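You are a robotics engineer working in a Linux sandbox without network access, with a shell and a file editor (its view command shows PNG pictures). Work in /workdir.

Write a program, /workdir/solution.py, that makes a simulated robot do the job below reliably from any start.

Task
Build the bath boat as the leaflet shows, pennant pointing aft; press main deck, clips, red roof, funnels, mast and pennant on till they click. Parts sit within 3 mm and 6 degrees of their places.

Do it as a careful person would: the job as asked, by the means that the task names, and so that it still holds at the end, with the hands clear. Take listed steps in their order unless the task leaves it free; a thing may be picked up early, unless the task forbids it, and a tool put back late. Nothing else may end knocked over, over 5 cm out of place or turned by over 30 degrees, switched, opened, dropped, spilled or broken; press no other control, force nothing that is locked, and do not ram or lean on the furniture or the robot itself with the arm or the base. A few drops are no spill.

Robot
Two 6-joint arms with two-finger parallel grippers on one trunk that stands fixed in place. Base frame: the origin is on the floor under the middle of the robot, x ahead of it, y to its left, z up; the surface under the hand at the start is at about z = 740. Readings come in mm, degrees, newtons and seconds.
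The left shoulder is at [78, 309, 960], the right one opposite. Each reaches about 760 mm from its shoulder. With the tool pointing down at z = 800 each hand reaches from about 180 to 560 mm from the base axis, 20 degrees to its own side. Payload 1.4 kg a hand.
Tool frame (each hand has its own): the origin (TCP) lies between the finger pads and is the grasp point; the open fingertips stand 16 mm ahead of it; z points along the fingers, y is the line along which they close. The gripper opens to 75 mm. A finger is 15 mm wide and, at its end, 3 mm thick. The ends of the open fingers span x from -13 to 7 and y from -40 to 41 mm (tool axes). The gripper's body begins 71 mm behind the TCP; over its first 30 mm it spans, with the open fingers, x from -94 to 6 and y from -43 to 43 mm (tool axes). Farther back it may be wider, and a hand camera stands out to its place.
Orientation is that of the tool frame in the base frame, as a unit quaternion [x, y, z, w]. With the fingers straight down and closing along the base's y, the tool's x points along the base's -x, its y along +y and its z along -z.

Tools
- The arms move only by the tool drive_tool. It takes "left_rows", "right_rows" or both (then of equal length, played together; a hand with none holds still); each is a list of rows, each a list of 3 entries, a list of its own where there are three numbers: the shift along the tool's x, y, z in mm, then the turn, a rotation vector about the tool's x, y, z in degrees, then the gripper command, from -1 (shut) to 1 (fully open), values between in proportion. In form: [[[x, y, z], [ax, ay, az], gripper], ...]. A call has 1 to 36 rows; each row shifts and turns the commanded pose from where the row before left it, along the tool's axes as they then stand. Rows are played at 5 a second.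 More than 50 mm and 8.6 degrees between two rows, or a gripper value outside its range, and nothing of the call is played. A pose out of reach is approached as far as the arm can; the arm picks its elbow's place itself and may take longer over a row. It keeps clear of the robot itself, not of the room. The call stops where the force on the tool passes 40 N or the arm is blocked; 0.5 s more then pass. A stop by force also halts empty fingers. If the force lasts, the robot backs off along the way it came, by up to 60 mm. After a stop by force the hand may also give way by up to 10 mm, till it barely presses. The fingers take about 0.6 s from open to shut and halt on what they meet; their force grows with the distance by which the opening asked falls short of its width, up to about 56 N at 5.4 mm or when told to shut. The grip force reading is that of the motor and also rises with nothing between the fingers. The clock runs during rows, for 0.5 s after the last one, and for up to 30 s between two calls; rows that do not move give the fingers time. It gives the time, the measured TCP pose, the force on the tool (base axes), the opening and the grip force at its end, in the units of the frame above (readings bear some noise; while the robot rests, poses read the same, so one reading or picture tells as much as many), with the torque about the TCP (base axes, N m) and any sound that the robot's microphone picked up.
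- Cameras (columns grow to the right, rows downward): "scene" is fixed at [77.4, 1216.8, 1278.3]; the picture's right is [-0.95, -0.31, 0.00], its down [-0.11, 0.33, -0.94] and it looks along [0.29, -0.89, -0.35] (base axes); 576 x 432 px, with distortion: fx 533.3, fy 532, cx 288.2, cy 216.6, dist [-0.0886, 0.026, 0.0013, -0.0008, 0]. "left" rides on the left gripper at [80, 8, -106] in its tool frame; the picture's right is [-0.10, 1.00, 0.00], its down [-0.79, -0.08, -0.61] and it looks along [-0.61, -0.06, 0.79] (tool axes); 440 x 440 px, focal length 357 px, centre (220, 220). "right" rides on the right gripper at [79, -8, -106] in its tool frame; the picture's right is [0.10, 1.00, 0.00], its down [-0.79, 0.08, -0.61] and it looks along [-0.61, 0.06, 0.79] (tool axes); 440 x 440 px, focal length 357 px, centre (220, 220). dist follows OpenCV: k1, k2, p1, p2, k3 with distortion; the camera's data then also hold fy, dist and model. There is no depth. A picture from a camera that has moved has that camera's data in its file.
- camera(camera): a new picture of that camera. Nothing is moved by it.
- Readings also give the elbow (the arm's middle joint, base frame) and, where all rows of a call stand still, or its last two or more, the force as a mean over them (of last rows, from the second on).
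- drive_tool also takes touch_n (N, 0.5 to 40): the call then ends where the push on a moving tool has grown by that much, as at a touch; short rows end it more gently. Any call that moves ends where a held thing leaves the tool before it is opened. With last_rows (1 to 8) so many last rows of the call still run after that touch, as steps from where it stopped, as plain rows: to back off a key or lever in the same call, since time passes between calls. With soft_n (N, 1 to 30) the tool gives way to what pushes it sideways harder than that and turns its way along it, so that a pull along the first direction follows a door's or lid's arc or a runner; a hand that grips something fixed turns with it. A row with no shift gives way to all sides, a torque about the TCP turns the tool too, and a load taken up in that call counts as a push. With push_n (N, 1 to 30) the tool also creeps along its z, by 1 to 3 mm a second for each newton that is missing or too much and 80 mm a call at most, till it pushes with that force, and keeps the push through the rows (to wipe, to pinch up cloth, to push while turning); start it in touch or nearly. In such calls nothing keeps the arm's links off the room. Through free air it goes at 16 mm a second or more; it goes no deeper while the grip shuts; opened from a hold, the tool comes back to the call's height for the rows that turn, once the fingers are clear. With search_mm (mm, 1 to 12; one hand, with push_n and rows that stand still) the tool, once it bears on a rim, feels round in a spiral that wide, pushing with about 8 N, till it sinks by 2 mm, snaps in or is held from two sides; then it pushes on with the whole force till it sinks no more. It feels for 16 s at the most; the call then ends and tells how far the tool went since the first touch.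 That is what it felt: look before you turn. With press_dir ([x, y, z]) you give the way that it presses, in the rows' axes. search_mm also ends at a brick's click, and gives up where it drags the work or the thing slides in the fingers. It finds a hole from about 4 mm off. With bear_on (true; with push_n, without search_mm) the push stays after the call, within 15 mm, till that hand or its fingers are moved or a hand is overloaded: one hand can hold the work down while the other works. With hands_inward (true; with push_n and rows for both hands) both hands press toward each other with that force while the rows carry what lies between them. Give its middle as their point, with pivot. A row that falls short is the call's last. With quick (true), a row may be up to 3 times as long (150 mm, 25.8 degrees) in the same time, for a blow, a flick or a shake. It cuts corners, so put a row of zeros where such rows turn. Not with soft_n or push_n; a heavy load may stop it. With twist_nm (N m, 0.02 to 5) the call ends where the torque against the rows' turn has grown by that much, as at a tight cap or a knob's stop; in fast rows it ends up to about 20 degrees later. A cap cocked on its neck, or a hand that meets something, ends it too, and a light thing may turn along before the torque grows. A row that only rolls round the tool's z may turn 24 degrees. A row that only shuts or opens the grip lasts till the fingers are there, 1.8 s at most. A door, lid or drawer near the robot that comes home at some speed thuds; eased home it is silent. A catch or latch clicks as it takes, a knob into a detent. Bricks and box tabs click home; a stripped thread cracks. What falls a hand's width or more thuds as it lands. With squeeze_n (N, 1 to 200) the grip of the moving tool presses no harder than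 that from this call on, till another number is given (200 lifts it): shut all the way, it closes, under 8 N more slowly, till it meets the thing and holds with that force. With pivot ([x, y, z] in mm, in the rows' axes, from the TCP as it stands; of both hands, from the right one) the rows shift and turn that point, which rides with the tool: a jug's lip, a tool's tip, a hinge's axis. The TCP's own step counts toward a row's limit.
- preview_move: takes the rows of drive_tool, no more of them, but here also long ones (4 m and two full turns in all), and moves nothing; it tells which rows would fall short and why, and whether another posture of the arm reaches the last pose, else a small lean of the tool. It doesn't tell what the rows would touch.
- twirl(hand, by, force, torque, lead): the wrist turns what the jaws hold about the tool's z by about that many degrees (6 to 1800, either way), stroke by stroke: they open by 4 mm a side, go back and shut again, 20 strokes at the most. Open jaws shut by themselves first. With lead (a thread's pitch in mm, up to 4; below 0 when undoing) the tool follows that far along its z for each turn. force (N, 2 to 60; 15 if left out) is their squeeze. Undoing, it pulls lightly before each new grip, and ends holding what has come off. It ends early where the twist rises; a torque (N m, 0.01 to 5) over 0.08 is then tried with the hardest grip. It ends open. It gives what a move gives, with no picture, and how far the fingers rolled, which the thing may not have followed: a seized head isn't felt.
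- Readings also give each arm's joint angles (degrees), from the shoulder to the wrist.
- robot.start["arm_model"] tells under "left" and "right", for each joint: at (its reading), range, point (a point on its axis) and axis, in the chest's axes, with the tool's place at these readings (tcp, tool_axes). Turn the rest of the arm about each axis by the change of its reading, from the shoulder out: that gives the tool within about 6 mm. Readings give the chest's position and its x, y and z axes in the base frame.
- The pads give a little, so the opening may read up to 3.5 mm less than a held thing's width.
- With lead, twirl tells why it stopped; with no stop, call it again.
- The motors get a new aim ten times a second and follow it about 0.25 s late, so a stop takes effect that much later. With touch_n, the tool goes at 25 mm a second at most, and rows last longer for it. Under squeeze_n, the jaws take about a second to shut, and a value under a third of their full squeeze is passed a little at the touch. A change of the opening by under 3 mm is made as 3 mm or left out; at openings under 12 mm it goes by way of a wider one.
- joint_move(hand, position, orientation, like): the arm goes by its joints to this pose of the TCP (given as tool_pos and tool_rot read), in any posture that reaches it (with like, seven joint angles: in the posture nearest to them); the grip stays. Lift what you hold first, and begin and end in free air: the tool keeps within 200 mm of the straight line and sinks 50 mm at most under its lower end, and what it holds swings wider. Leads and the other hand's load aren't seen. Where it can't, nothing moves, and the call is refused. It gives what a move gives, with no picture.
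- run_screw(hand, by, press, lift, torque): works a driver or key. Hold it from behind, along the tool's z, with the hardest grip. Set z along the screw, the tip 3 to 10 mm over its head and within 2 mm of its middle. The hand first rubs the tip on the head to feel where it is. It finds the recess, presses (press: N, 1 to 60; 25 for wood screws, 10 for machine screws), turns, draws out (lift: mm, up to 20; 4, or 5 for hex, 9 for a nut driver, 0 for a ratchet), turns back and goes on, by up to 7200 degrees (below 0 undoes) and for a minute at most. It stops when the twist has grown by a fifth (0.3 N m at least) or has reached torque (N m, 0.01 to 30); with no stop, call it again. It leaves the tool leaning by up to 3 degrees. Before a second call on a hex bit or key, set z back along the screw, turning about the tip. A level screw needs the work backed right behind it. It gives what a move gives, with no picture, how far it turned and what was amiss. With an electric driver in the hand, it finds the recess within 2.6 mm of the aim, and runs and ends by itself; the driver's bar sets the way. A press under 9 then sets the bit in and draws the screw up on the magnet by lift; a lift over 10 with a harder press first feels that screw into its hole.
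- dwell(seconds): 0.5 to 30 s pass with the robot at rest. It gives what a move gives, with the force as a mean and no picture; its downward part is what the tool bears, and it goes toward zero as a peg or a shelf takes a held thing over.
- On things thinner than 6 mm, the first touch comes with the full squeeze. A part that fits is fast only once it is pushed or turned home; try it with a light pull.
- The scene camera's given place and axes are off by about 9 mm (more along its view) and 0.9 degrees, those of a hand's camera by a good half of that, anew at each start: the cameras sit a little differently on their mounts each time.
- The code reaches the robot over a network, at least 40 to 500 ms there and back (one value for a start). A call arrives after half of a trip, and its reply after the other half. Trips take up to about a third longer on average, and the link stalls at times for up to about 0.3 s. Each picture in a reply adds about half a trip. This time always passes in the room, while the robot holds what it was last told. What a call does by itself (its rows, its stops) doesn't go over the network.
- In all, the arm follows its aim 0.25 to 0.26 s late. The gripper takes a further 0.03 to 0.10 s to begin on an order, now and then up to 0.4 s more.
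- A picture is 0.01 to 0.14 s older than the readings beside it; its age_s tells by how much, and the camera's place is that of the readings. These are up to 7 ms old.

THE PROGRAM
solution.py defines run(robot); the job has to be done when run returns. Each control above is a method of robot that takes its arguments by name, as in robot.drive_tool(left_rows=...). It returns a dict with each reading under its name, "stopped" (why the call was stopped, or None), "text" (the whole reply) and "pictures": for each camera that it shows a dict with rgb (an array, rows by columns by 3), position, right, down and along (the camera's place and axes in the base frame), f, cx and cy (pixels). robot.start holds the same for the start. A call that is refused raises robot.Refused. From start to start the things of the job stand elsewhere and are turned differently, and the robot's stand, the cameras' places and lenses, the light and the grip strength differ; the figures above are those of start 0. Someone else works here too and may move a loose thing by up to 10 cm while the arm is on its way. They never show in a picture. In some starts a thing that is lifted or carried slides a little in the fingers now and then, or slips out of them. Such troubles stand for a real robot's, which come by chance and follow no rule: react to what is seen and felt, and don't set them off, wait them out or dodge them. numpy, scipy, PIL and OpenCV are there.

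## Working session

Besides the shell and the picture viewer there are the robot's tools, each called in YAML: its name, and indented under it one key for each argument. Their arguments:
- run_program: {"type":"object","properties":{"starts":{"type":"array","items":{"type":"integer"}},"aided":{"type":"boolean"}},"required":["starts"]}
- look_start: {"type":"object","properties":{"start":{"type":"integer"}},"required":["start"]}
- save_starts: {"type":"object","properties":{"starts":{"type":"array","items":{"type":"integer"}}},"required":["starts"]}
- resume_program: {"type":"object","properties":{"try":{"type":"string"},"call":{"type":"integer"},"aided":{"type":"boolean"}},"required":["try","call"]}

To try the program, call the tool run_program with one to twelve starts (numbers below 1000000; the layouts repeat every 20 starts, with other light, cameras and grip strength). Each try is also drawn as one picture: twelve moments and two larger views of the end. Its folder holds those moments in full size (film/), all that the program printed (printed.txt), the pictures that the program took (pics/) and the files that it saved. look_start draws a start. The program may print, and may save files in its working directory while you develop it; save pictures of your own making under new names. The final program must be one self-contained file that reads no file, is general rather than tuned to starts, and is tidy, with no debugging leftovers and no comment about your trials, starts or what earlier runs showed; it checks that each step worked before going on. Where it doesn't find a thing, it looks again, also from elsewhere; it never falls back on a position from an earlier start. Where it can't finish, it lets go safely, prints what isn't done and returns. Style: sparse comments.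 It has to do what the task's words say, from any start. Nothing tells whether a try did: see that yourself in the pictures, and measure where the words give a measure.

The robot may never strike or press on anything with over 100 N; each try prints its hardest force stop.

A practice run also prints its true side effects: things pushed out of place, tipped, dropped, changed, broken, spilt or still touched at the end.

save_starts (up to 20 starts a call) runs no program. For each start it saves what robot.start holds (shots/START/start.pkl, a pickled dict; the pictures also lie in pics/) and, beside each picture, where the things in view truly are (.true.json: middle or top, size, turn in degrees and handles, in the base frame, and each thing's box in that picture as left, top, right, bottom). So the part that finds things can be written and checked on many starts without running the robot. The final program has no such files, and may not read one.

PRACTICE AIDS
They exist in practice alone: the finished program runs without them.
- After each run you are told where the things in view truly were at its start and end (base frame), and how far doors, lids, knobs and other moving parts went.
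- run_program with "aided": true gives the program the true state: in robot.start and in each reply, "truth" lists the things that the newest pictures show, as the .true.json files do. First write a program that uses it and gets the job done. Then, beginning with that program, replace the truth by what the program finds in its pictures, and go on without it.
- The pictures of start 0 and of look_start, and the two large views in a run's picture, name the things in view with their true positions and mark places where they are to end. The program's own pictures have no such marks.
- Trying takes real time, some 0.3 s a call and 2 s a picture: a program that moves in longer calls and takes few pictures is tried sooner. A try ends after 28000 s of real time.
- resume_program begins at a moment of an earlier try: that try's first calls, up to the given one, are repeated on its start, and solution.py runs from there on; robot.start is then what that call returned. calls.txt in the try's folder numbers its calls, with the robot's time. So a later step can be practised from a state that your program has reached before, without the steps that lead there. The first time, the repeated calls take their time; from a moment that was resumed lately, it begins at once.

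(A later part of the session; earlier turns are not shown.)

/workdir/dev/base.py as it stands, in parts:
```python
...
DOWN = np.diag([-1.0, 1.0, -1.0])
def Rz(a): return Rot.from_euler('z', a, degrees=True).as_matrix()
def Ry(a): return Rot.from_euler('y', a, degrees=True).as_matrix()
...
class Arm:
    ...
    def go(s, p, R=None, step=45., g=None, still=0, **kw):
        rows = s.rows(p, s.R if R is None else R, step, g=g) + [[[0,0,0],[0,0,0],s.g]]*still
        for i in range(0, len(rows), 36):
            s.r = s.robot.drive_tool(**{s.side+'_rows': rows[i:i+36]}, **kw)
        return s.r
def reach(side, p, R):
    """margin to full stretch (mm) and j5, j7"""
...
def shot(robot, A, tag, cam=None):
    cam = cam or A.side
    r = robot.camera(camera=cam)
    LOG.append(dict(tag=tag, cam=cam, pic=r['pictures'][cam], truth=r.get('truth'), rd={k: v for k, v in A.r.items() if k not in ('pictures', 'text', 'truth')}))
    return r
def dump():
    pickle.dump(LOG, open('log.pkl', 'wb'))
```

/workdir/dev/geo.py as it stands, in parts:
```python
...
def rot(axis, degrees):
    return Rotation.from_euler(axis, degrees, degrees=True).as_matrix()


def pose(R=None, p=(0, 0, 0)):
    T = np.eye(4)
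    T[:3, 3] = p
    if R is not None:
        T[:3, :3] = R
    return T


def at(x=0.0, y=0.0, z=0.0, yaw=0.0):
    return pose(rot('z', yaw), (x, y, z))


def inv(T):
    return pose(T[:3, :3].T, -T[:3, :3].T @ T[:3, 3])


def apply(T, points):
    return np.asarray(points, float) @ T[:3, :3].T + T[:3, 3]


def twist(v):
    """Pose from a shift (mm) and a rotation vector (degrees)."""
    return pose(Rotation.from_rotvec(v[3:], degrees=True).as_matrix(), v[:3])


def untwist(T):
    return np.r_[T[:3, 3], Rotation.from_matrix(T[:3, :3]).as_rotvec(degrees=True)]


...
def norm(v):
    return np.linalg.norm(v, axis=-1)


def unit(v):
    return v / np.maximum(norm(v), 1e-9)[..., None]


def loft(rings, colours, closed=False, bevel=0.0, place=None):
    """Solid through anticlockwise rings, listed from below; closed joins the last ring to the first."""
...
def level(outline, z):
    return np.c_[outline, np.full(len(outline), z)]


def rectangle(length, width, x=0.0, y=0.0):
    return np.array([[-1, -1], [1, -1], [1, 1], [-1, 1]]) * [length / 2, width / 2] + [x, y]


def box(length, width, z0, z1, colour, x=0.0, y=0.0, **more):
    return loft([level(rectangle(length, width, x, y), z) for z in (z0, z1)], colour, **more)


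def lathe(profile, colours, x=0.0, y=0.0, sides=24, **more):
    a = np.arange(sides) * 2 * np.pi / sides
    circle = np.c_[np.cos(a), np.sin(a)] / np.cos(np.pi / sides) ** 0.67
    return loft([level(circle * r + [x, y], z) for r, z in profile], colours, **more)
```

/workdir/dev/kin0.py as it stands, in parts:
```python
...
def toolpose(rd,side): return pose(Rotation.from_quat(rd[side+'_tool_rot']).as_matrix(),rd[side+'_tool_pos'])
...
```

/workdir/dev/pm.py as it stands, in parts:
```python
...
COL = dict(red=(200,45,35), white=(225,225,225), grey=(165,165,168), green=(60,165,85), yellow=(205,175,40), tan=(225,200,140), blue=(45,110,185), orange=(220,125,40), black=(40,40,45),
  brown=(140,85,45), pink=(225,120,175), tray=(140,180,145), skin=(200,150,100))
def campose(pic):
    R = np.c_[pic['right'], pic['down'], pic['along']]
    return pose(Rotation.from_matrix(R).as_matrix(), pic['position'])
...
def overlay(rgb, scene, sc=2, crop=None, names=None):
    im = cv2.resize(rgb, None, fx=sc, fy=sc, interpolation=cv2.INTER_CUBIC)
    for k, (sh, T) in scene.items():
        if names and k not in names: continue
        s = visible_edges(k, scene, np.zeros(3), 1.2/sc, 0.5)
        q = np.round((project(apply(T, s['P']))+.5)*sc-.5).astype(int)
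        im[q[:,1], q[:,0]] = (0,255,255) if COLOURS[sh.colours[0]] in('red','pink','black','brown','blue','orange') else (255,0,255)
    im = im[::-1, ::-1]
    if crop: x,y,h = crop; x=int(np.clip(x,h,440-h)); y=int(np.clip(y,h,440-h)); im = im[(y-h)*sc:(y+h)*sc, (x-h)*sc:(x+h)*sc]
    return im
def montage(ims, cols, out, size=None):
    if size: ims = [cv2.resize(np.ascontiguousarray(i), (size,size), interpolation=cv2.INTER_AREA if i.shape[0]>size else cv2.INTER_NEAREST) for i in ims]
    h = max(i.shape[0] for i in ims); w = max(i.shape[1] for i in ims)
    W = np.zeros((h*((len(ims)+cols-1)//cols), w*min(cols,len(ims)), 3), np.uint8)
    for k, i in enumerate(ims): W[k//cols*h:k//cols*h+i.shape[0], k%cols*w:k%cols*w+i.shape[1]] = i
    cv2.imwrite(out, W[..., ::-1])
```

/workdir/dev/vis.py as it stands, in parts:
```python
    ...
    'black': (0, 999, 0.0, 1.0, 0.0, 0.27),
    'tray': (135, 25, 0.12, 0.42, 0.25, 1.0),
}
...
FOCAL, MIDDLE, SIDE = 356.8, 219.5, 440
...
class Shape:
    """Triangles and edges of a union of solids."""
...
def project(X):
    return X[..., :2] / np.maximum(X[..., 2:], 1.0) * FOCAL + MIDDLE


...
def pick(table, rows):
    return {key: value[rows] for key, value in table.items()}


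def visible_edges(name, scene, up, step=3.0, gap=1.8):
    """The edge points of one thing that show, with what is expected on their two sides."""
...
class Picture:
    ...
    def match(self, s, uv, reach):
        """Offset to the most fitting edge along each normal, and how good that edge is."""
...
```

View /tmp/m.png

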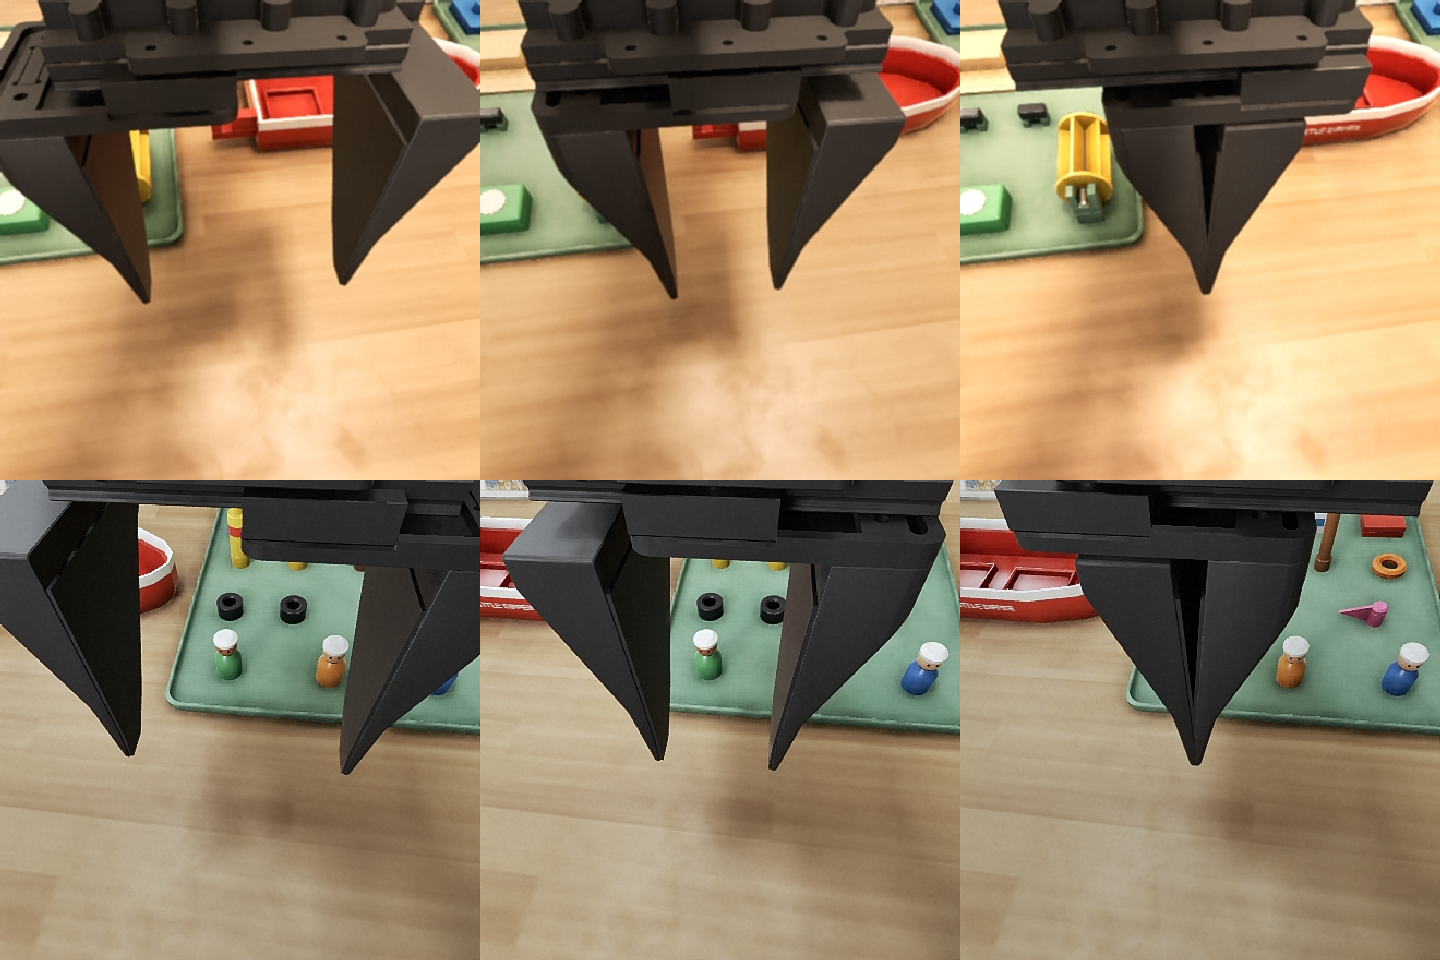

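View /tmp/m2.png

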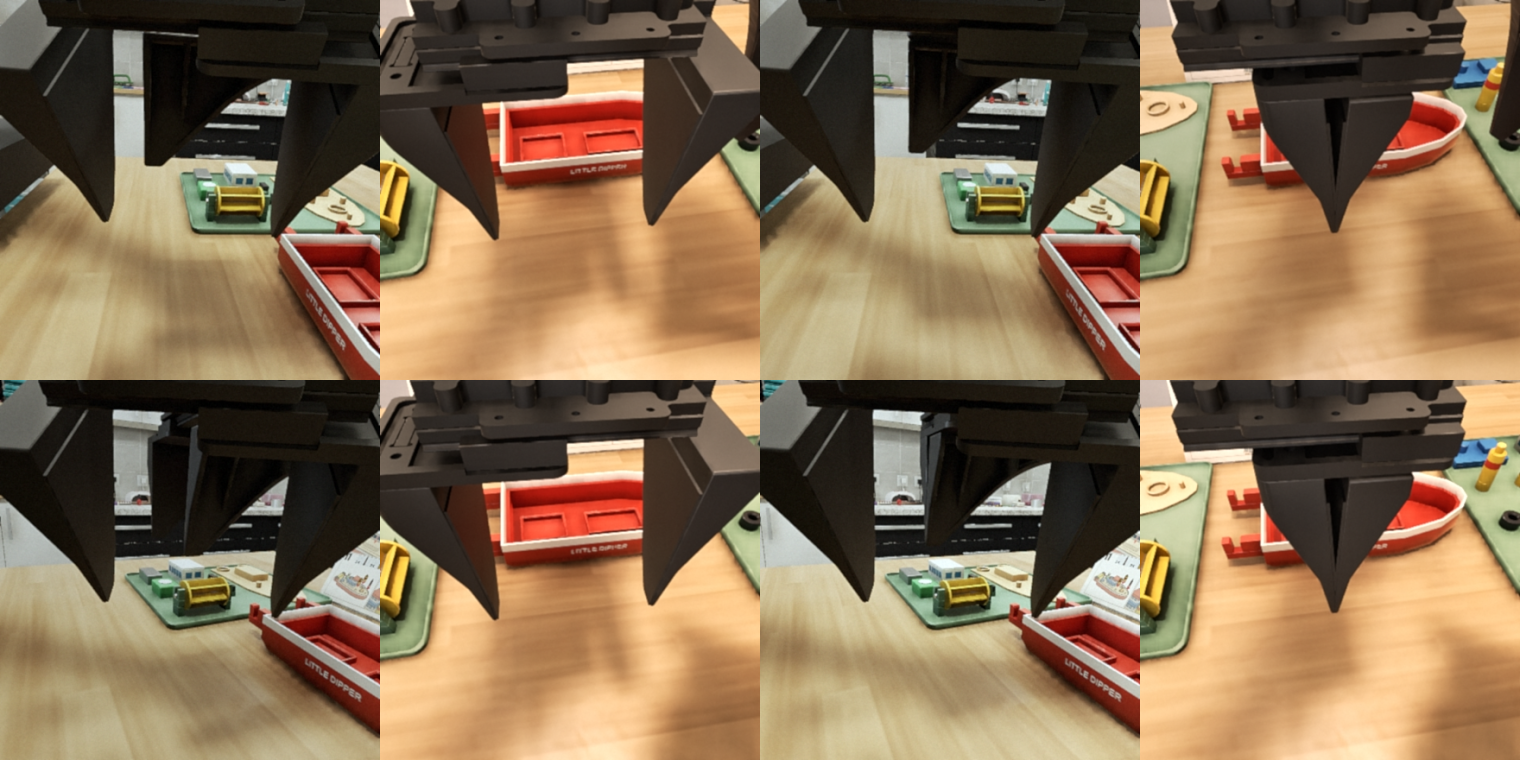

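```bash
cd /workdir/dev; export OMP_NUM_THREADS=1 OPENBLAS_NUM_THREADS=1; sed -i "s/    'tray': (135/    'finger': (0, 999, 0.0, 1.0, 0.0, 0.36),\n    'tray': (135/" vis.py; sed -i "s/tray=(140,180,145)/finger=(50,50,50), tray=(140,180,145)/; s/in('red','pink'/in('finger','red','pink'/" pm.py; cat > fing.py <<'E'
from kin0 import *
Z=np.array([16,13,6,-2,-12,-24,-36,-46.])
# x near, x far, y in, y out near, y out far
F=np.array([[5.5,-1,0,1.8,1.8],[6,-4,0,2.6,2.6],[6,-9,.3,4,4],[6,-16,.7,6.5,6.5],[6,-24,1.2,10,10],[6,-34,1.8,14,14],[6,-46,2.4,17,17],[6,-60,2.9,18,18]],float)
def finger(F,s,o,z0=16):
    rings=[np.array([[xf,s*(o/2+yi),z],[xn,s*(o/2+yi),z],[xn,s*(o/2+yo),z],[xf,s*(o/2+yf),z]])[::s] for (xn,xf,yi,yo,yf),z in zip(F[::-1],Z[::-1])]
    return loft(rings,'finger')
def grip(F,o): return Shape(finger(F,1,o),finger(F,-1,o))
G=[]
for s in (0,2,4,9,10):
    L=pickle.load(open(f'../runs/007_start{s}/log.pkl','rb'))
    for side in('left','right'):
        ls=[l for l in L if l['tag']=='grip' and l['cam']==side]
        M=inv(toolpose(ls[0]['rd'],side))@campose(ls[0]['pic'])
        G.append(dict(name=(s,side),C=M,C0=M,pics=[(Picture(l['pic']['rgb']),l['rd'][side+'_opening'],l['pic']['rgb']) for l in ls],sig=np.array([4,4,4,1,1,1.])))
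def step(F,reach,free,G):
    n=len(G);N=6*n+F.size;H=np.zeros((N,N));g=np.zeros(N);res=[]
    for i,v in enumerate(G):
        T=inv(v['C'])
        for pic,o,_ in v['pics']:
            sh=grip(F,o);s=visible_edges('f',{'f':(sh,T)},np.zeros(3),3.);s=pick(s,s['outline']&(s['sharp'][:,2]>-40))
            X=apply(T,s['P']);off,st=pic.match(s,project(X),reach);w=st**2/(1+(off/(reach*.35))**2)**2/(reach*.35)**2*.3
            Gm=np.c_[s['n'],-(s['n']*X[:,:2]).sum(1)/X[:,2]]*FOCAL/X[:,2:];Gp=Gm@T[:3,:3]
            J=np.zeros((len(X),N));J[:,6*i:6*i+6]=np.c_[-Gm,-np.radians(np.cross(X,Gm))]
            if free:
              for j in range(F.size):
                F2=F.copy();F2.flat[j]+=1;d=np.vstack([finger(F2,1,o)[0],finger(F2,-1,o)[0]])-sh.V
                J[:,6*n+j]=(Gp*(d[sh.a[s['e']]]*(1-s['t'][:,None])+d[sh.b[s['e']]]*s['t'][:,None])).sum(1)
            H+=J.T@(J*w[:,None]);g+=J.T@(w*off);res.append(off[st>.3])
        sl=slice(6*i,6*i+6);H[sl,sl]+=np.diag(v['sig']**-2);g[sl]+=untwist(T@v['C0'])/v['sig']**2
    H[6*n:,6*n:]+=np.eye(F.size)*.3;g[6*n:]+=(F0-F).ravel()*.3
    d=np.linalg.solve(H,g)
    for i,v in enumerate(G):v['C']=v['C']@twist(d[6*i:6*i+6])
    print(reach,np.median(np.abs(np.concatenate(res))).round(2),end='; ')
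    return F+d[6*n:].reshape(F.shape)*free
F0=F.copy()
for r in(30,30,25,20,15,10,8):F=step(F,r,0,G)
for r in(10,8,8,6,6,4,4,3,3,3,2,2):F=step(F,r,1,G)
print();print(np.c_[Z,F])
for v in G:print(v['name'],untwist(inv(v['C0'])@v['C']),v['C'][:3,3]-v['C0'][:3,3])
print(G[0]['C0'],G[1]['C0'])
pickle.dump((F,{v['name']:v['C'] for v in G}),open('fing.pkl','wb'))
montage([overlay(rgb,{'f':(grip(F,o),inv(v['C']))},2,(220,170,150)) for v in (G[0],G[5]) for _,o,rgb in v['pics']],3,'/tmp/m.png',500)
E
time python3 fing.py
```

```text
30 4.38; 30 2.55; 25 2.29; 20 2.09; 15 1.94; 10 1.77; 8 1.54; 10 1.44; 8 0.47; 8 0.47; 6 0.48; 6 0.44; 4 0.42; 4 0.35; 3 0.33; 3 0.27; 3 0.26; 2 0.25; 2 0.21; 
[[ 16.     5.1   -2.74   0.13   1.8    1.8 ]
 [ 13.     7.98  -5.25  -0.22   1.96   2.6 ]
 [  6.     8.32 -12.74  -0.08   2.96   4.  ]
 [ -2.     8.45 -19.67   0.09   4.33   6.5 ]
 [-12.     8.24 -28.35   0.69   6.05  10.  ]
 [-24.     8.82 -39.42   1.48  10.2   14.  ]
 [-36.     8.89 -45.14   0.93  15.22  17.  ]
 [-46.     8.76 -59.97   3.01  19.47  18.  ]]
(0, 'left') [  1.04   2.8  -11.9   -0.72   0.42   0.39] [  4.95   1.53 -11.13]
(0, 'right') [-0.38  1.05  0.26  0.06  0.1  -0.39] [-1.02 -0.28 -0.44]
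(2, 'left') [-1.98 -0.55 -4.58  0.23  0.49 -0.01] [ 3.41 -1.66 -3.29]
(2, 'right') [ 2.85  2.03 -1.5  -0.71 -0.31  0.02] [-0.41  2.9  -2.43]
(4, 'left') [-1.51 -1.17 -0.8   0.55  0.1   0.76] [ 1.55 -1.37  0.08]
(4, 'right') [-0.96 -1.8   1.01 -0.27  0.    0.08] [ 0.71 -1.04  1.9 ]
(9, 'left') [-3.73 -0.43 -3.77 -0.23  0.06  0.34] [ 2.99 -3.46 -2.72]
(9, 'right') [ 2.44 -1.46 -1.    0.24 -0.41  0.11] [1.99 2.25 0.1 ]
(10, 'left') [-1.97  3.17 -4.84  0.05  0.78 -0.14] [ 0.63 -1.91 -5.77]
(10, 'right') [-0.36 -1.37  8.61  0.3   0.09 -0.05] [-4.19  0.04  7.65]
[[  -0.1    -0.79   -0.61   79.81]
 [   1.     -0.08   -0.06    7.2 ]
 [  -0.     -0.61    0.79 -106.46]
 [   0.      0.      0.      1.  ]] [[   0.1    -0.79   -0.61   78.98]
 [   1.      0.08    0.06   -7.18]
 [   0.     -0.61    0.79 -106.97]
 [   0.      0.      0.      1.  ]]
real	0m5.495s
user	0m5.110s
sys	0m0.396s
```

View /tmp/m.png

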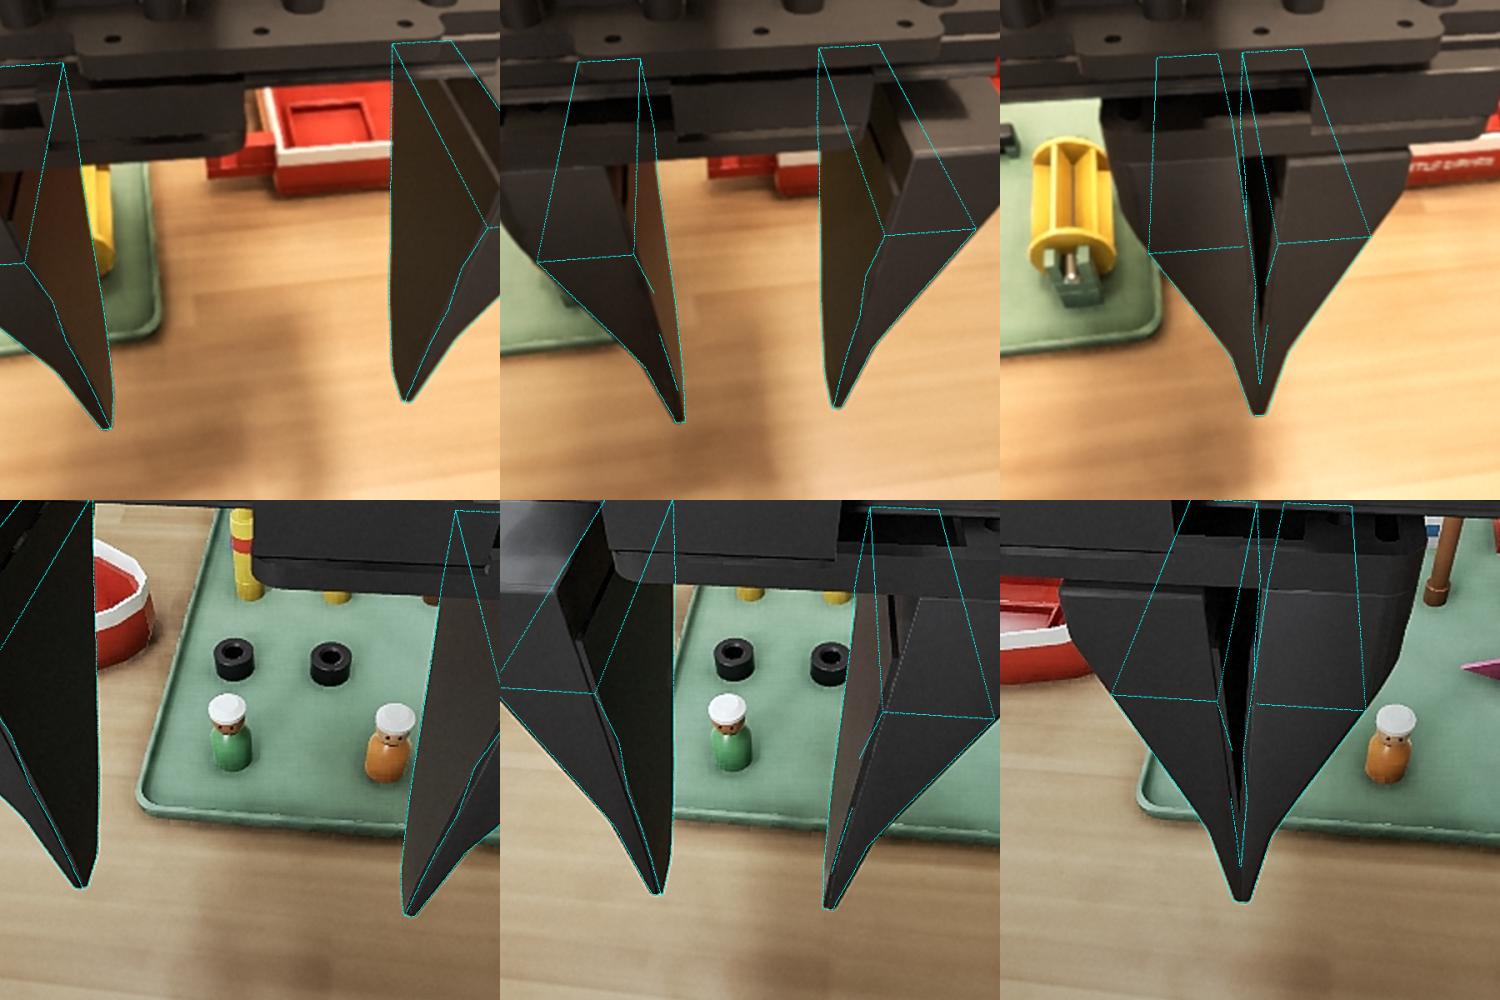

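```bash
cd /workdir/dev; df -h /workdir | tail -1; python3 - <<'E'
from kin0 import *
for s in (0,7,13):
    st=pickle.load(open(f'../shots/{s}/start.pkl','rb'))
    print([k for k in st if k not in('pictures',)]) if s==0 else 0
    print(st['chest position'],st['chest axes'],st['left_tool_pos'],st['right_tool_pos'],{k:v for k,v in st['pictures']['left'].items() if k in('f','cx','cy')})
for j in st['arm_model']['left']['joints'] if 'joints' in st['arm_model']['left'] else st['arm_model']['left'].items(): print(j)
E
ls ../runs/004_start1/pics | head -30
```

```text
/dev/vda        252G  1.8G   80G   3% /
['stopped', 'text', 'time_s', 'left_tool_pos', 'left_tool_rot', 'left_contact_force', 'left_wrist_torque', 'left_opening', 'left_gripper_force', 'left_joint angles', 'left_elbow', 'right_tool_pos', 'right_tool_rot', 'right_contact_force', 'right_wrist_torque', 'right_opening', 'right_gripper_force', 'right_joint angles', 'right_elbow', 'chest position', 'chest axes', 'arm_model']
[-0.1, -0.3, 960.1] [[1.0, -0.0002, 0.0], [0.0002, 1.0, 0.0], [0.0, 0.0, 1.0]] [281.4, 433.1, 1014.9] [237.9, -490.3, 967.4] {'f': 356.8, 'cx': 220.0, 'cy': 220.0}
[-0.0, 0.0, 960.0] [[1.0, -0.0002, 0.0], [0.0002, 1.0, 0.0], [0.0, 0.0, 1.0]] [280.7, 430.9, 966.0] [330.9, -215.6, 999.2] {'f': 356.8, 'cx': 220.0, 'cy': 220.0}
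[-0.1, -0.1, 959.9] [[1.0, 0.0, 0.0], [0.0, 1.0, 0.0], [0.0, 0.0, 1.0]] [280.7, 434.3, 999.5] [341.8, -241.9, 1007.1] {'f': 356.8, 'cx': 220.0, 'cy': 220.0}
('at', [-26.71, 5.13, 0.0, 94.8, 79.7, 90.39, -26.53])
('range', [[-148.0, 173.0], [-88.0, 118.0], [0.0, 0.0], [2.0, 175.0], [-88.0, 88.0], [2.0, 178.0], [-118.0, 118.0]])
('point', [[60.0, 300.0, -40.9], [77.9, 309.0, 0.0], [77.9, 309.0, 0.0], [98.9, 319.6, 262.9], [323.8, 432.7, 279.8], [359.5, 450.7, 206.1], [324.3, 433.2, 170.5]])
('axis', [[0.0, 0.0, -1.0], [-0.4495, 0.8933, 0.0], [0.0, 0.0, 0.0], [-0.4495, 0.8933, 0.0], [-0.4495, 0.8933, 0.0], [0.8933, 0.4495, 0.0065], [-0.0027, -0.0091, 1.0]])
('slides', [False, False, False, False, False, False, False])
('tcp', [280.6, 434.3, 39.4])
('tool_axes', [[-1.0, -0.0032, -0.0027], [-0.0032, 1.0, 0.0091], [0.0027, 0.0091, -1.0]])
000_left.json
000_left.png
000_right.json
000_right.png
000_scene.json
000_scene.png
003_left.json
003_left.png
006_left.json
006_left.png
008_left.json
008_left.png
010_left.json
010_left.png
012_left.json
012_left.png
015_left.json
015_left.png
017_left.json
017_left.png
019_left.json
019_left.png
021_left.json
021_left.png
028_right.json
028_right.png
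030_right.json
030_right.png
032_right.json
032_right.png
```

```bash
cd /workdir/dev; python3 - <<'E'
from kin0 import *
import glob
fs=sorted(glob.glob('../runs/004_start1/pics/0[0-3]*_[lr]*.png'))[2:]
montage([cv2.imread(f)[::-1,::-1,::-1][220:] for f in fs[:12]],3,'/tmp/m.png')
E
```

```text
(no output)
```

View /tmp/m.png

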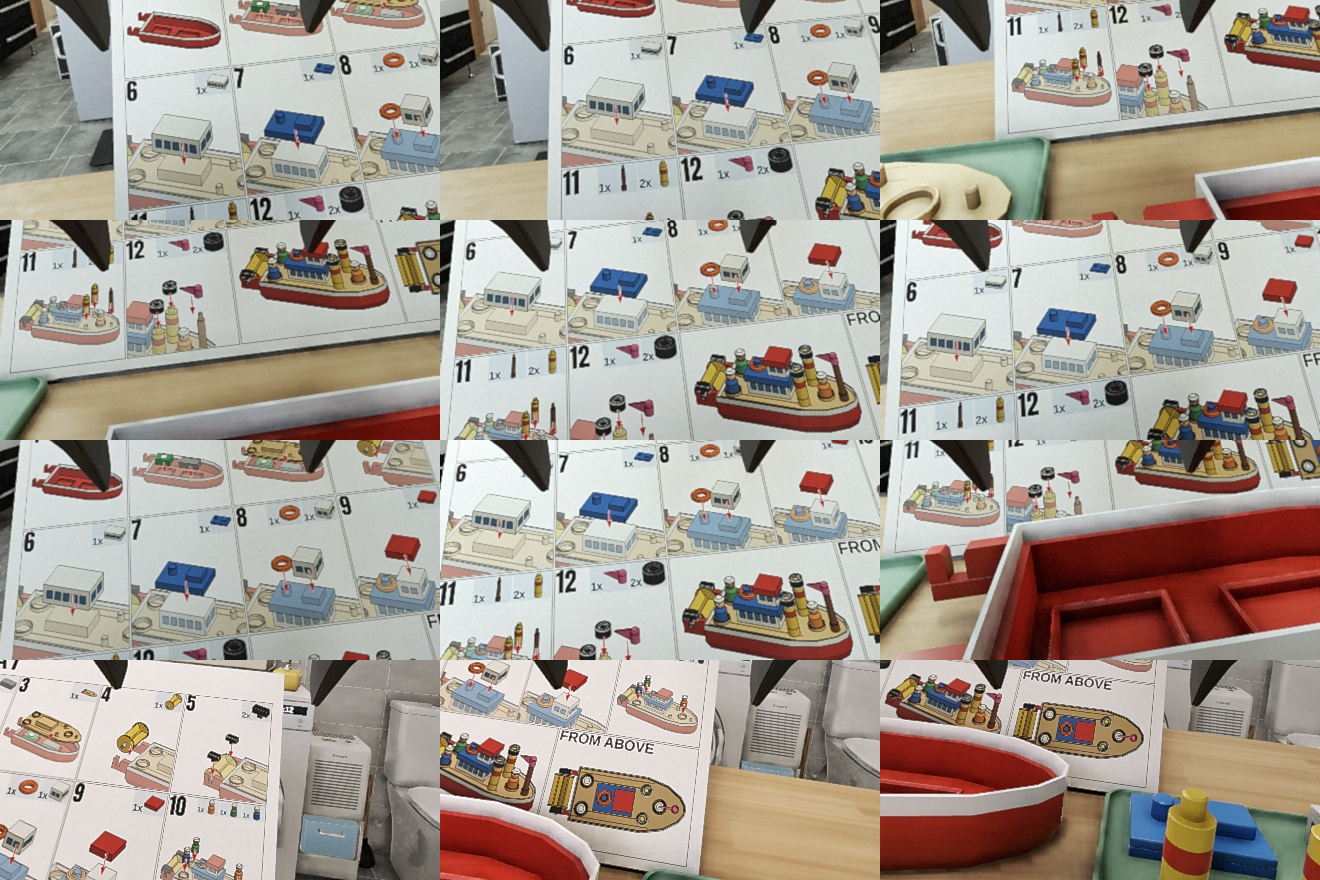

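```bash
cd /workdir/dev; cat base.py > ../solution.py; cat >> ../solution.py <<'E'
def run(robot):
    A = Arm(robot, 'right')
    A.go((400, -200, 950))
    A.go((650, -25, 885), Rz(18) @ Ry(-52) @ DOWN)
    shot(robot, A, 'final')
    A.go((675, -105, 945), Rz(10) @ Ry(-55) @ DOWN)
    shot(robot, A, 'ten')
    dump()
E
python3 - <<'E'
from base import *
for p,R in (((650,-25,885),Rz(18)@Ry(-52)@DOWN),((675,-105,945),Rz(10)@Ry(-55)@DOWN)):
    print(reach('right',p,R), p+R@[79,-8,-106], p+R@[0,0,16])
E
```

```text
(np.float64(34.2396825232093), np.float64(29.74259512329746), np.float64(5.142142647036878)) [526.77442339 -73.45011471 888.00726685] [661.99108419 -21.10386057 875.14941639]
(np.float64(34.23753767131012), np.float64(33.14848244204297), np.float64(5.2869673517429945)) [ 546.25407411 -135.82479329  941.08609075] [ 687.90731655 -102.72409184  935.82277702]
```

run_program:
  starts: [0]

```text
start 0: the program ran to its end; ended at 6 s after 5 calls; force stops 0; side effects: none; picture: runs/008_start0/film.png
truly, at the start (base frame, mm): boat hull middle [522.0, 53.0, 762.0], turned -91.0 degrees; ballast weight middle [423.0, 450.0, 755.0], turned -90.0 degrees; clockwork motor middle [423.0, 365.0, 757.0], turned -90.0 degrees; paddle wheel middle [450.0, 272.0, 775.0], turned -90.0 degrees; saloon cabin middle [500.0, 450.0, 760.0], turned -90.0 degrees; sun deck middle [645.0, -170.0, 757.0], turned -90.0 degrees; wheelhouse middle [645.0, -265.0, 758.0], turned -90.0 degrees; life ring middle [570.0, -340.0, 749.0], turned -90.0 degrees; funnel crown middle [495.0, -150.0, 752.0], turned -90.0 degrees; funnel crown middle [495.0, -210.0, 752.0], turned -90.0 degrees; blue sailor middle [423.0, -330.0, 767.0], turned -90.0 degrees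; green sailor middle [423.0, -160.0, 767.0], turned -90.0 degrees; orange sailor middle [423.0, -245.0, 767.0], turned -90.0 degrees; boat deck middle [627.0, 363.0, 755.0], turned -90.0 degrees; axle clip middle [530.0, 385.0, 756.0], turned -90.0 degrees; axle clip middle [530.0, 325.0, 756.0], turned -90.0 degrees
truly, at the end (base frame, mm): boat hull middle [522.0, 53.0, 762.0], turned -91.0 degrees; ballast weight middle [423.0, 450.0, 755.0], turned -90.0 degrees; clockwork motor middle [423.0, 365.0, 757.0], turned -90.0 degrees; paddle wheel middle [450.0, 272.0, 775.0], turned -90.0 degrees; saloon cabin middle [500.0, 450.0, 760.0], turned -90.0 degrees; sun deck middle [645.0, -170.0, 757.0], turned -90.0 degrees; wheelhouse middle [645.0, -265.0, 758.0], turned -90.0 degrees; funnel crown middle [495.0, -150.0, 752.0], turned -90.0 degrees; funnel crown middle [495.0, -210.0, 752.0], turned -90.0 degrees; blue sailor middle [423.0, -330.0, 767.0], turned -90.0 degrees; green sailor middle [423.0, -160.0, 767.0], turned -90.0 degrees; orange sailor middle [423.0, -245.0, 767.0], turned -90.0 degrees; boat deck middle [627.0, 363.0, 755.0], turned -90.0 degrees; axle clip middle [530.0, 385.0, 756.0], turned -90.0 degrees; axle clip middle [530.0, 325.0, 756.0], turned -90.0 degrees; wheelhouse roof middle [645.0, -340.0, 751.0], turned -90.0 degrees
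```

```bash
cd /workdir/dev; python3 - <<'E'
from kin0 import *
L=pickle.load(open('../runs/008_start0/log.pkl','rb'))
montage([l['pic']['rgb'][::-1,::-1] for l in L],2,'/tmp/m.png',660)
E
```

```text
(no output)
```

View /tmp/m.png

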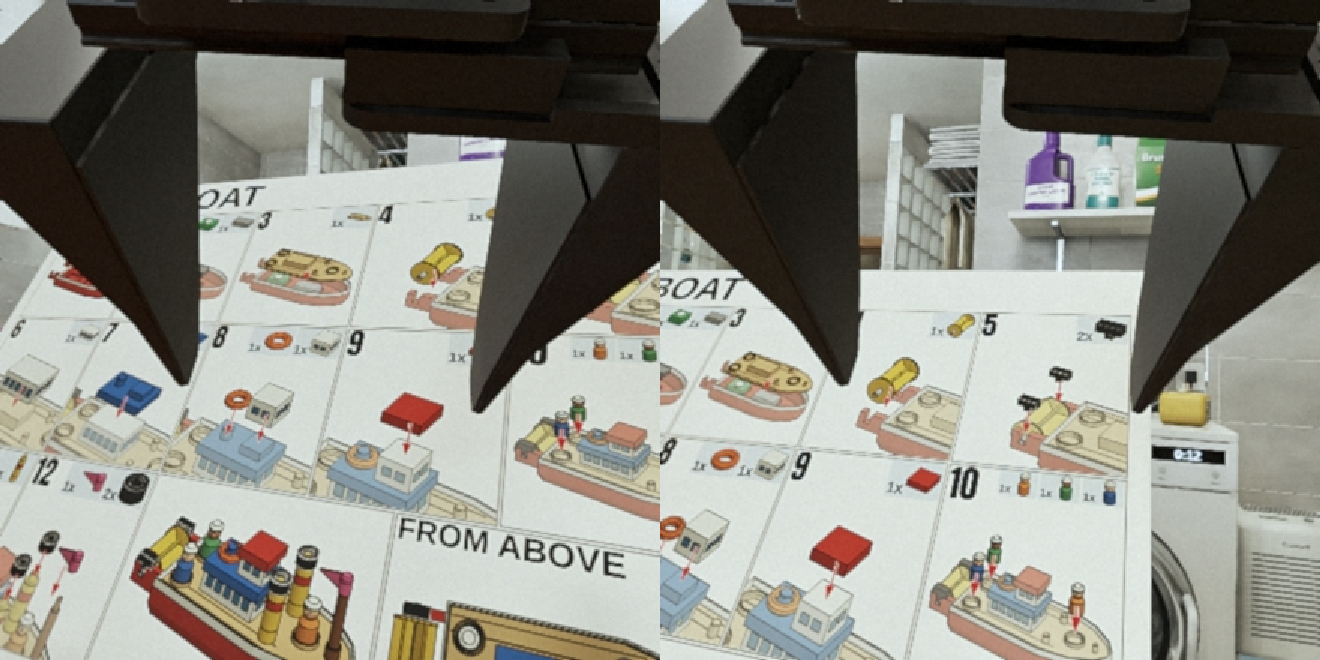

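```bash
cd /workdir; mkdir -p src; cp dev/geo.py src/geo.py; cp dev/vis.py src/vis.py; cd src; cat > parts.py <<'E'
from vis import *

TABLE, TRAY = 740.0, 744.6
LYING = pose(rot('x', 90))


def boat_outline(*starboard):
    half = np.array(starboard, float) * [1, -1]
    return np.vstack([half, half[::-1] * [1, -1]])


def inset(outline, by):
    n = unit(np.roll(outline, -1, 0) - outline)[:, ::-1] * [-1, 1]
    m = np.roll(n, 1, 0)
    return outline + by * (n + m) / (1 + (n * m).sum(1))[:, None]


def hull_shape():
    rim = boat_outline((-99.8, 55), (53.8, 55), (98.8, 44.1), (128.8, 25.1), (140.8, 8))
    walls = [(5.9, 0), (0, 33.8), (0, 44), (2.4, 44), (2.4, 33), (2.8, 32.5), (8.2, 5)]
    solids = [loft([level(inset(rim, by), z) for by, z in walls], ['red'] + ['white'] * 3 + ['red'] * 3)]
    for x, length, width in ((-53.7, 55.4, 43.3), (32.7, 71.2, 37.3)):
        solids.append(loft([level(rectangle(length - by, width - by, x), z)
                            for by, z in ((0, 5), (0, 12), (5.8, 12), (5.8, 5))], 'red', closed=True))
    for y in (40, -40):
        for aft, fore, top in ((-141.5, -132.6, 41.5), (-132.6, -122.6, 25), (-122.6, -99.8, 41.5)):
            solids.append(box(fore - aft, 10, 16.3, top, 'red', (aft + fore) / 2, y))
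    return Shape(*solids)


def deck_shape():
    edge = boat_outline((-116.8, 50.8), (32.9, 50.8), (76.8, 40.1), (105.4, 21.9), (116.1, 6.7))
    rings = [lathe([(14.2, 4.3), (14.2, 8.8), (11.7, 8.8), (11.7, 4.3)], 'tan', x, y, closed=True)
             for x, y in ((-99.6, 29.6), (-99.6, -29.6), (65.2, 0))]
    pegs = [lathe([(r, 4.3), (r, top)], 'tan', x, y, sides=16)
            for x, y, r, top in ((33.2, 28, 4.8, 15.4), (33.2, -28, 4.8, 15.4), (98.3, 0, 3.4, 14.5))]
    return Shape(loft([level(edge, 0), level(edge, 4.3)], 'tan'),
                 box(67.6, 40.8, 4.3, 19.9, 'tan', -32, bevel=1.5), *rings, *pegs)


def wheel_shape():
    return Shape(*[lathe([(21.9, z), (21.9, z + 3.2)], 'yellow', place=LYING, sides=32) for z in (-33, 29.8)],
                 *[box(3, 41.8, -29.8, 29.8, 'yellow', place=LYING @ at(yaw=a)) for a in (0, 60, 120)],
                 lathe([(4, -46.8), (4, 46.8)], 'grey', place=LYING, sides=12))


def sailor_shape(colour):
    return Shape(lathe([(10.4, 0), (11.1, 16), (10, 23.7), (6, 27.4)], colour),
                 lathe([(6, 27.4), (8, 32.4), (7.5, 39.6)], 'skin'),
                 lathe([(9.5, 39.6), (9.5, 42.4), (6, 44.4)], 'white'))


def stack(colour, *steps):
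    bottoms = [0] + [top for _, top in steps]
    return [lathe([(r, z), (r, top)], colour) for (r, top), z in zip(steps, bottoms)]


SHAPES = {
    'hull': hull_shape(),
    'deck': deck_shape(),
    'wheel': wheel_shape(),
    'motor': Shape(box(47.6, 35.6, 0, 22.6, 'green', bevel=2), lathe([(11.6, 22.6), (11.6, 23.9)], 'white')),
    'ballast': Shape(box(61.4, 30.1, 0, 19.7, 'grey', bevel=1.5)),
    'clip': Shape(box(25.4, 11.6, 7.1, 17.2, 'black', bevel=1.5), box(8.1, 10, 0, 7.1, 'black')),
    'cabin': Shape(box(76.6, 48.7, 0, 30.9, 'white', bevel=0.5)),
    'sun deck': Shape(box(83.2, 55.3, 0, 12, 'blue', bevel=0.5), box(26.6, 26.6, 12, 21.8, 'blue', 20, bevel=1),
                      lathe([(6.7, 12), (6.7, 24.1)], 'blue', -22)),
    'life ring': Shape(lathe([(13.8, 0), (16.3, 2.5), (16.3, 6.7), (13.8, 9.2), (10.2, 9.2), (7.7, 6.7),
                              (7.7, 2.5), (10.2, 0)], 'orange', closed=True)),
    'wheelhouse': Shape(box(35.5, 35.5, 0, 27, 'white', bevel=0.5)),
    'roof': Shape(box(42.3, 42.3, 0, 12, 'red', bevel=0.5)),
    'orange sailor': sailor_shape('orange'),
    'green sailor': sailor_shape('green'),
    'blue sailor': sailor_shape('blue'),
    'mast': Shape(*stack('brown', (7.8, 12.4), (5.8, 69.8), (3.2, 82.4))),
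    'funnel': Shape(lathe([(10, 0), (10, 36), (10, 46), (10, 56)], ['yellow', 'red', 'yellow', 'yellow']),
                    lathe([(5.5, 56), (5.5, 65.4)], 'yellow')),
    'pennant': Shape(lathe([(7, 0), (7, 18.6), (5, 20.6)], 'pink'),
                     loft([level([[-6, 2.9], [-6, 19.4], [-32.8, 12]], z) for z in (-1.5, 1.5)], 'pink', place=LYING)),
    'crown': Shape(lathe([(12.4, 0), (12.4, 13.9), (6, 13.9), (6, 0)], 'black', closed=True)),
}

# Turns about the upright axis that leave a part looking the same; 0 stands for any turn.
SYMMETRY = {'hull': 360, 'deck': 360, 'sun deck': 360, 'pennant': 360, 'wheelhouse': 90, 'roof': 90,
            'wheel': 180, 'motor': 180, 'ballast': 180, 'clip': 180, 'cabin': 180}
STAND_HEIGHT = {'hull': TABLE, 'wheel': 774.4, 'clip': 747.0}

# The leaflet's steps: name, kind, what carries it, its place there, how deep it engages, whether it clicks.
STEPS = [
    ('motor', 'motor', 'hull', (-53.7, 0, 5), 7, False),
    ('ballast', 'ballast', 'hull', (32.7, 0, 5), 7, False),
    ('deck', 'deck', 'hull', (20.7, 0, 35), 9, True),
    ('wheel', 'wheel', 'hull', (-127.6, 0, 29), 17, False),
    ('port clip', 'clip', 'hull', (-127.6, 40, 34.4), 7, True),
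    ('starboard clip', 'clip', 'hull', (-127.6, -40, 34.4), 7, True),
    ('cabin', 'cabin', 'deck', (-32, 0, 4.3), 16, False),
    ('sun deck', 'sun deck', 'cabin', (0, 0, 23), 8, False),
    ('life ring', 'life ring', 'sun deck', (-22, 0, 12), 12, False),
    ('wheelhouse', 'wheelhouse', 'sun deck', (20, 0, 12), 10, False),
    ('roof', 'roof', 'wheelhouse', (0, 0, 19), 8, True),
    ('orange sailor', 'orange sailor', 'deck', (65.2, 0, 4.3), 4.5, False),
    ('green sailor', 'green sailor', 'deck', (-99.6, 29.6, 4.3), 4.5, False),
    ('blue sailor', 'blue sailor', 'deck', (-99.6, -29.6, 4.3), 4.5, False),
    ('mast', 'mast', 'deck', (98.3, 0, 4.3), 10, True),
    ('port funnel', 'funnel', 'deck', (33.2, 28, 4.3), 11, True),
    ('starboard funnel', 'funnel', 'deck', (33.2, -28, 4.3), 11, True),
    ('pennant', 'pennant', 'mast', (0, 0, 69.8), 12.5, True),
    ('port crown', 'crown', 'port funnel', (0, 0, 56), 9.5, False),
    ('starboard crown', 'crown', 'starboard funnel', (0, 0, 56), 9.5, False),
]

# Sections of a finger in the tool frame: z, near x, far x, inner y, outer y.
FINGER = np.array([[-60, 8.8, -70, 3.0, 25.5], [-46, 8.8, -60, 2.6, 19.5], [-36, 8.8, -49, 2.0, 15.2],
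                   [-24, 8.8, -39.4, 1.5, 10.2], [-12, 8.3, -28.4, 0.7, 6.1], [-2, 8.4, -19.7, 0.1, 4.3],
                   [6, 8.3, -12.7, -0.1, 3.0], [13, 8.0, -5.3, -0.2, 2.0], [16, 5.1, -2.7, 0.1, 1.8]])


def gripper_shape(opening):
    fingers = [loft([level(np.array([[far, inner], [near, inner], [near, outer], [far, outer]])[::s] * [1, s]
                           + [0, s * opening / 2], z) for z, near, far, inner, outer in FINGER], 'finger')
               for s in (1, -1)]
    return Shape(*fingers, box(108, 150, -100, -56, 'finger', -40))
E
cat > kin.py <<'E'
from parts import *

UP = np.array([0.0, 0.0, 1.0])
DOWN = np.diag([-1.0, 1.0, -1.0])
UPPER_ARM, FOREARM = 264.0, 252.3


def posture(side, T):
    """Axes of the six joints, points on them, and the least margin to a limit (degrees, or mm of stretch)."""
    base = np.array([60.0, 300.0 if side == 'left' else -300.0, 960.0])
    x, _, z = T[:3, :3].T
    wrist = apply(T, [-44, 0, -166.5])
    out = unit((wrist - base) * [1, 1, 0])
    across = np.array([-out[1], out[0], 0])
    link = unit(z - across * (across @ z))
    knuckle, shoulder = wrist - 73.8 * link, base + 20 * out
    span = norm(knuckle - shoulder)
    rise = np.arctan2(knuckle[2] - shoulder[2], (knuckle - shoulder) @ out)
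    rise += np.arccos(np.clip((UPPER_ARM ** 2 + span ** 2 - FOREARM ** 2) / (2 * UPPER_ARM * span), -1, 1))
    elbow = shoulder + UPPER_ARM * (np.cos(rise) * out + np.sin(rise) * UP)
    fore = unit(knuckle - elbow)
    sway = (link @ out) * -UP + link[2] * out
    pitch = np.degrees(np.arctan2(fore @ -sway, fore @ link))
    roll = np.degrees(np.arctan2(np.cross(sway, x) @ z, sway @ x))
    margin = min(UPPER_ARM + FOREARM - span, span - 200, 88 - abs(pitch - 13.75), 118 - abs(roll),
                 70 - abs(np.degrees(np.arcsin(across @ z))))
    return np.array([UP, across, across, across, sway, z]), np.array([base, shoulder, elbow, knuckle, wrist, wrist]), margin
E
cd ../dev; python3 - <<'E'
import sys; sys.path.insert(0,'../src')
import pickle, numpy as np
import kin
from kin import *
import base
L=pickle.load(open('../runs/007_start2/log.pkl','rb'))
for l in L[::3]:
    s=l['cam'];T=pose(Rotation.from_quat(l['rd'][s+'_tool_rot']).as_matrix(),l['rd'][s+'_tool_pos'])
    A,P,m=posture(s,T)
    print(round(m,1),np.round(base.reach(s,T[:3,3],T[:3,:3]),1),l['rd'][s+'_joint angles'],(A[4]@np.cross(A[1],T[:3,2])).round(2),(P[2]-l['rd'][s+'_elbow']).round(1))
E
```

```text
22.5 [170.7  79.3 -18.7] [18.8, 14.0, 0.0, 109.7, 65.5, 87.0, 18.7] 1.0 [-0.7 -0.1  0.2]
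19.1 [131.9  67.3  98.9] [-25.8, 31.5, 0.0, 97.5, 53.5, 69.9, -98.8] 0.94 [-0.  -0.5  0.1]
14.7 [40.1 87.1 76.2] [-20.4, 47.1, 0.0, 59.1, 73.4, 84.7, -76.2] 1.0 [-0.4  0.1  0.5]
22.0 [25.5 79.8  8.8] [17.0, 59.0, 0.0, 49.9, 66.1, 91.4, -8.7] 1.0 [-0.8  0.1  0.2]
19.8 [19.8 78.7 43.6] [29.1, 60.0, 0.0, 45.5, 65.0, 87.8, -43.5] 1.0 [-0.   0.1  0.5]
14.8 [ 18.9  86.9 -33.7] [19.6, 58.1, 0.0, 44.7, 73.2, 90.2, 33.7] 1.0 [-0.1  0.3 -0.2]
22.2 [170.   79.6  18.7] [19.2, 14.1, 0.0, 109.5, 65.9, 86.9, 18.8] 1.0 [-0.8 -0.3  0.3]
23.3 [ 23.3  75.2 -21.8] [29.7, 56.6, 0.0, 48.2, 61.5, 82.3, -21.8] 0.99 [-0.1 -0.1  0.5]
29.9 [142.6  71.9  80.2] [7.3, 18.4, 0.0, 101.1, 58.0, 99.4, 80.4] 0.99 [-0.4  0.1  0.6]
38.1 [ 87.3  63.7 -54.5] [-3.6, 35.9, 0.0, 81.3, 50.0, 63.2, -54.6] 0.89 [ 0.1 -0.1 -0.3]
29.3 [ 35.8  72.5 -53.9] [-5.3, 50.4, 0.0, 56.6, 58.7, 62.7, -53.9] 0.89 [0.5 0.1 0.3]
40.8 [143.9  60.9  44.2] [9.7, 23.6, 0.0, 101.5, 47.2, 94.4, 44.1] 1.0 [-0.3  0.3 -0.1]
```

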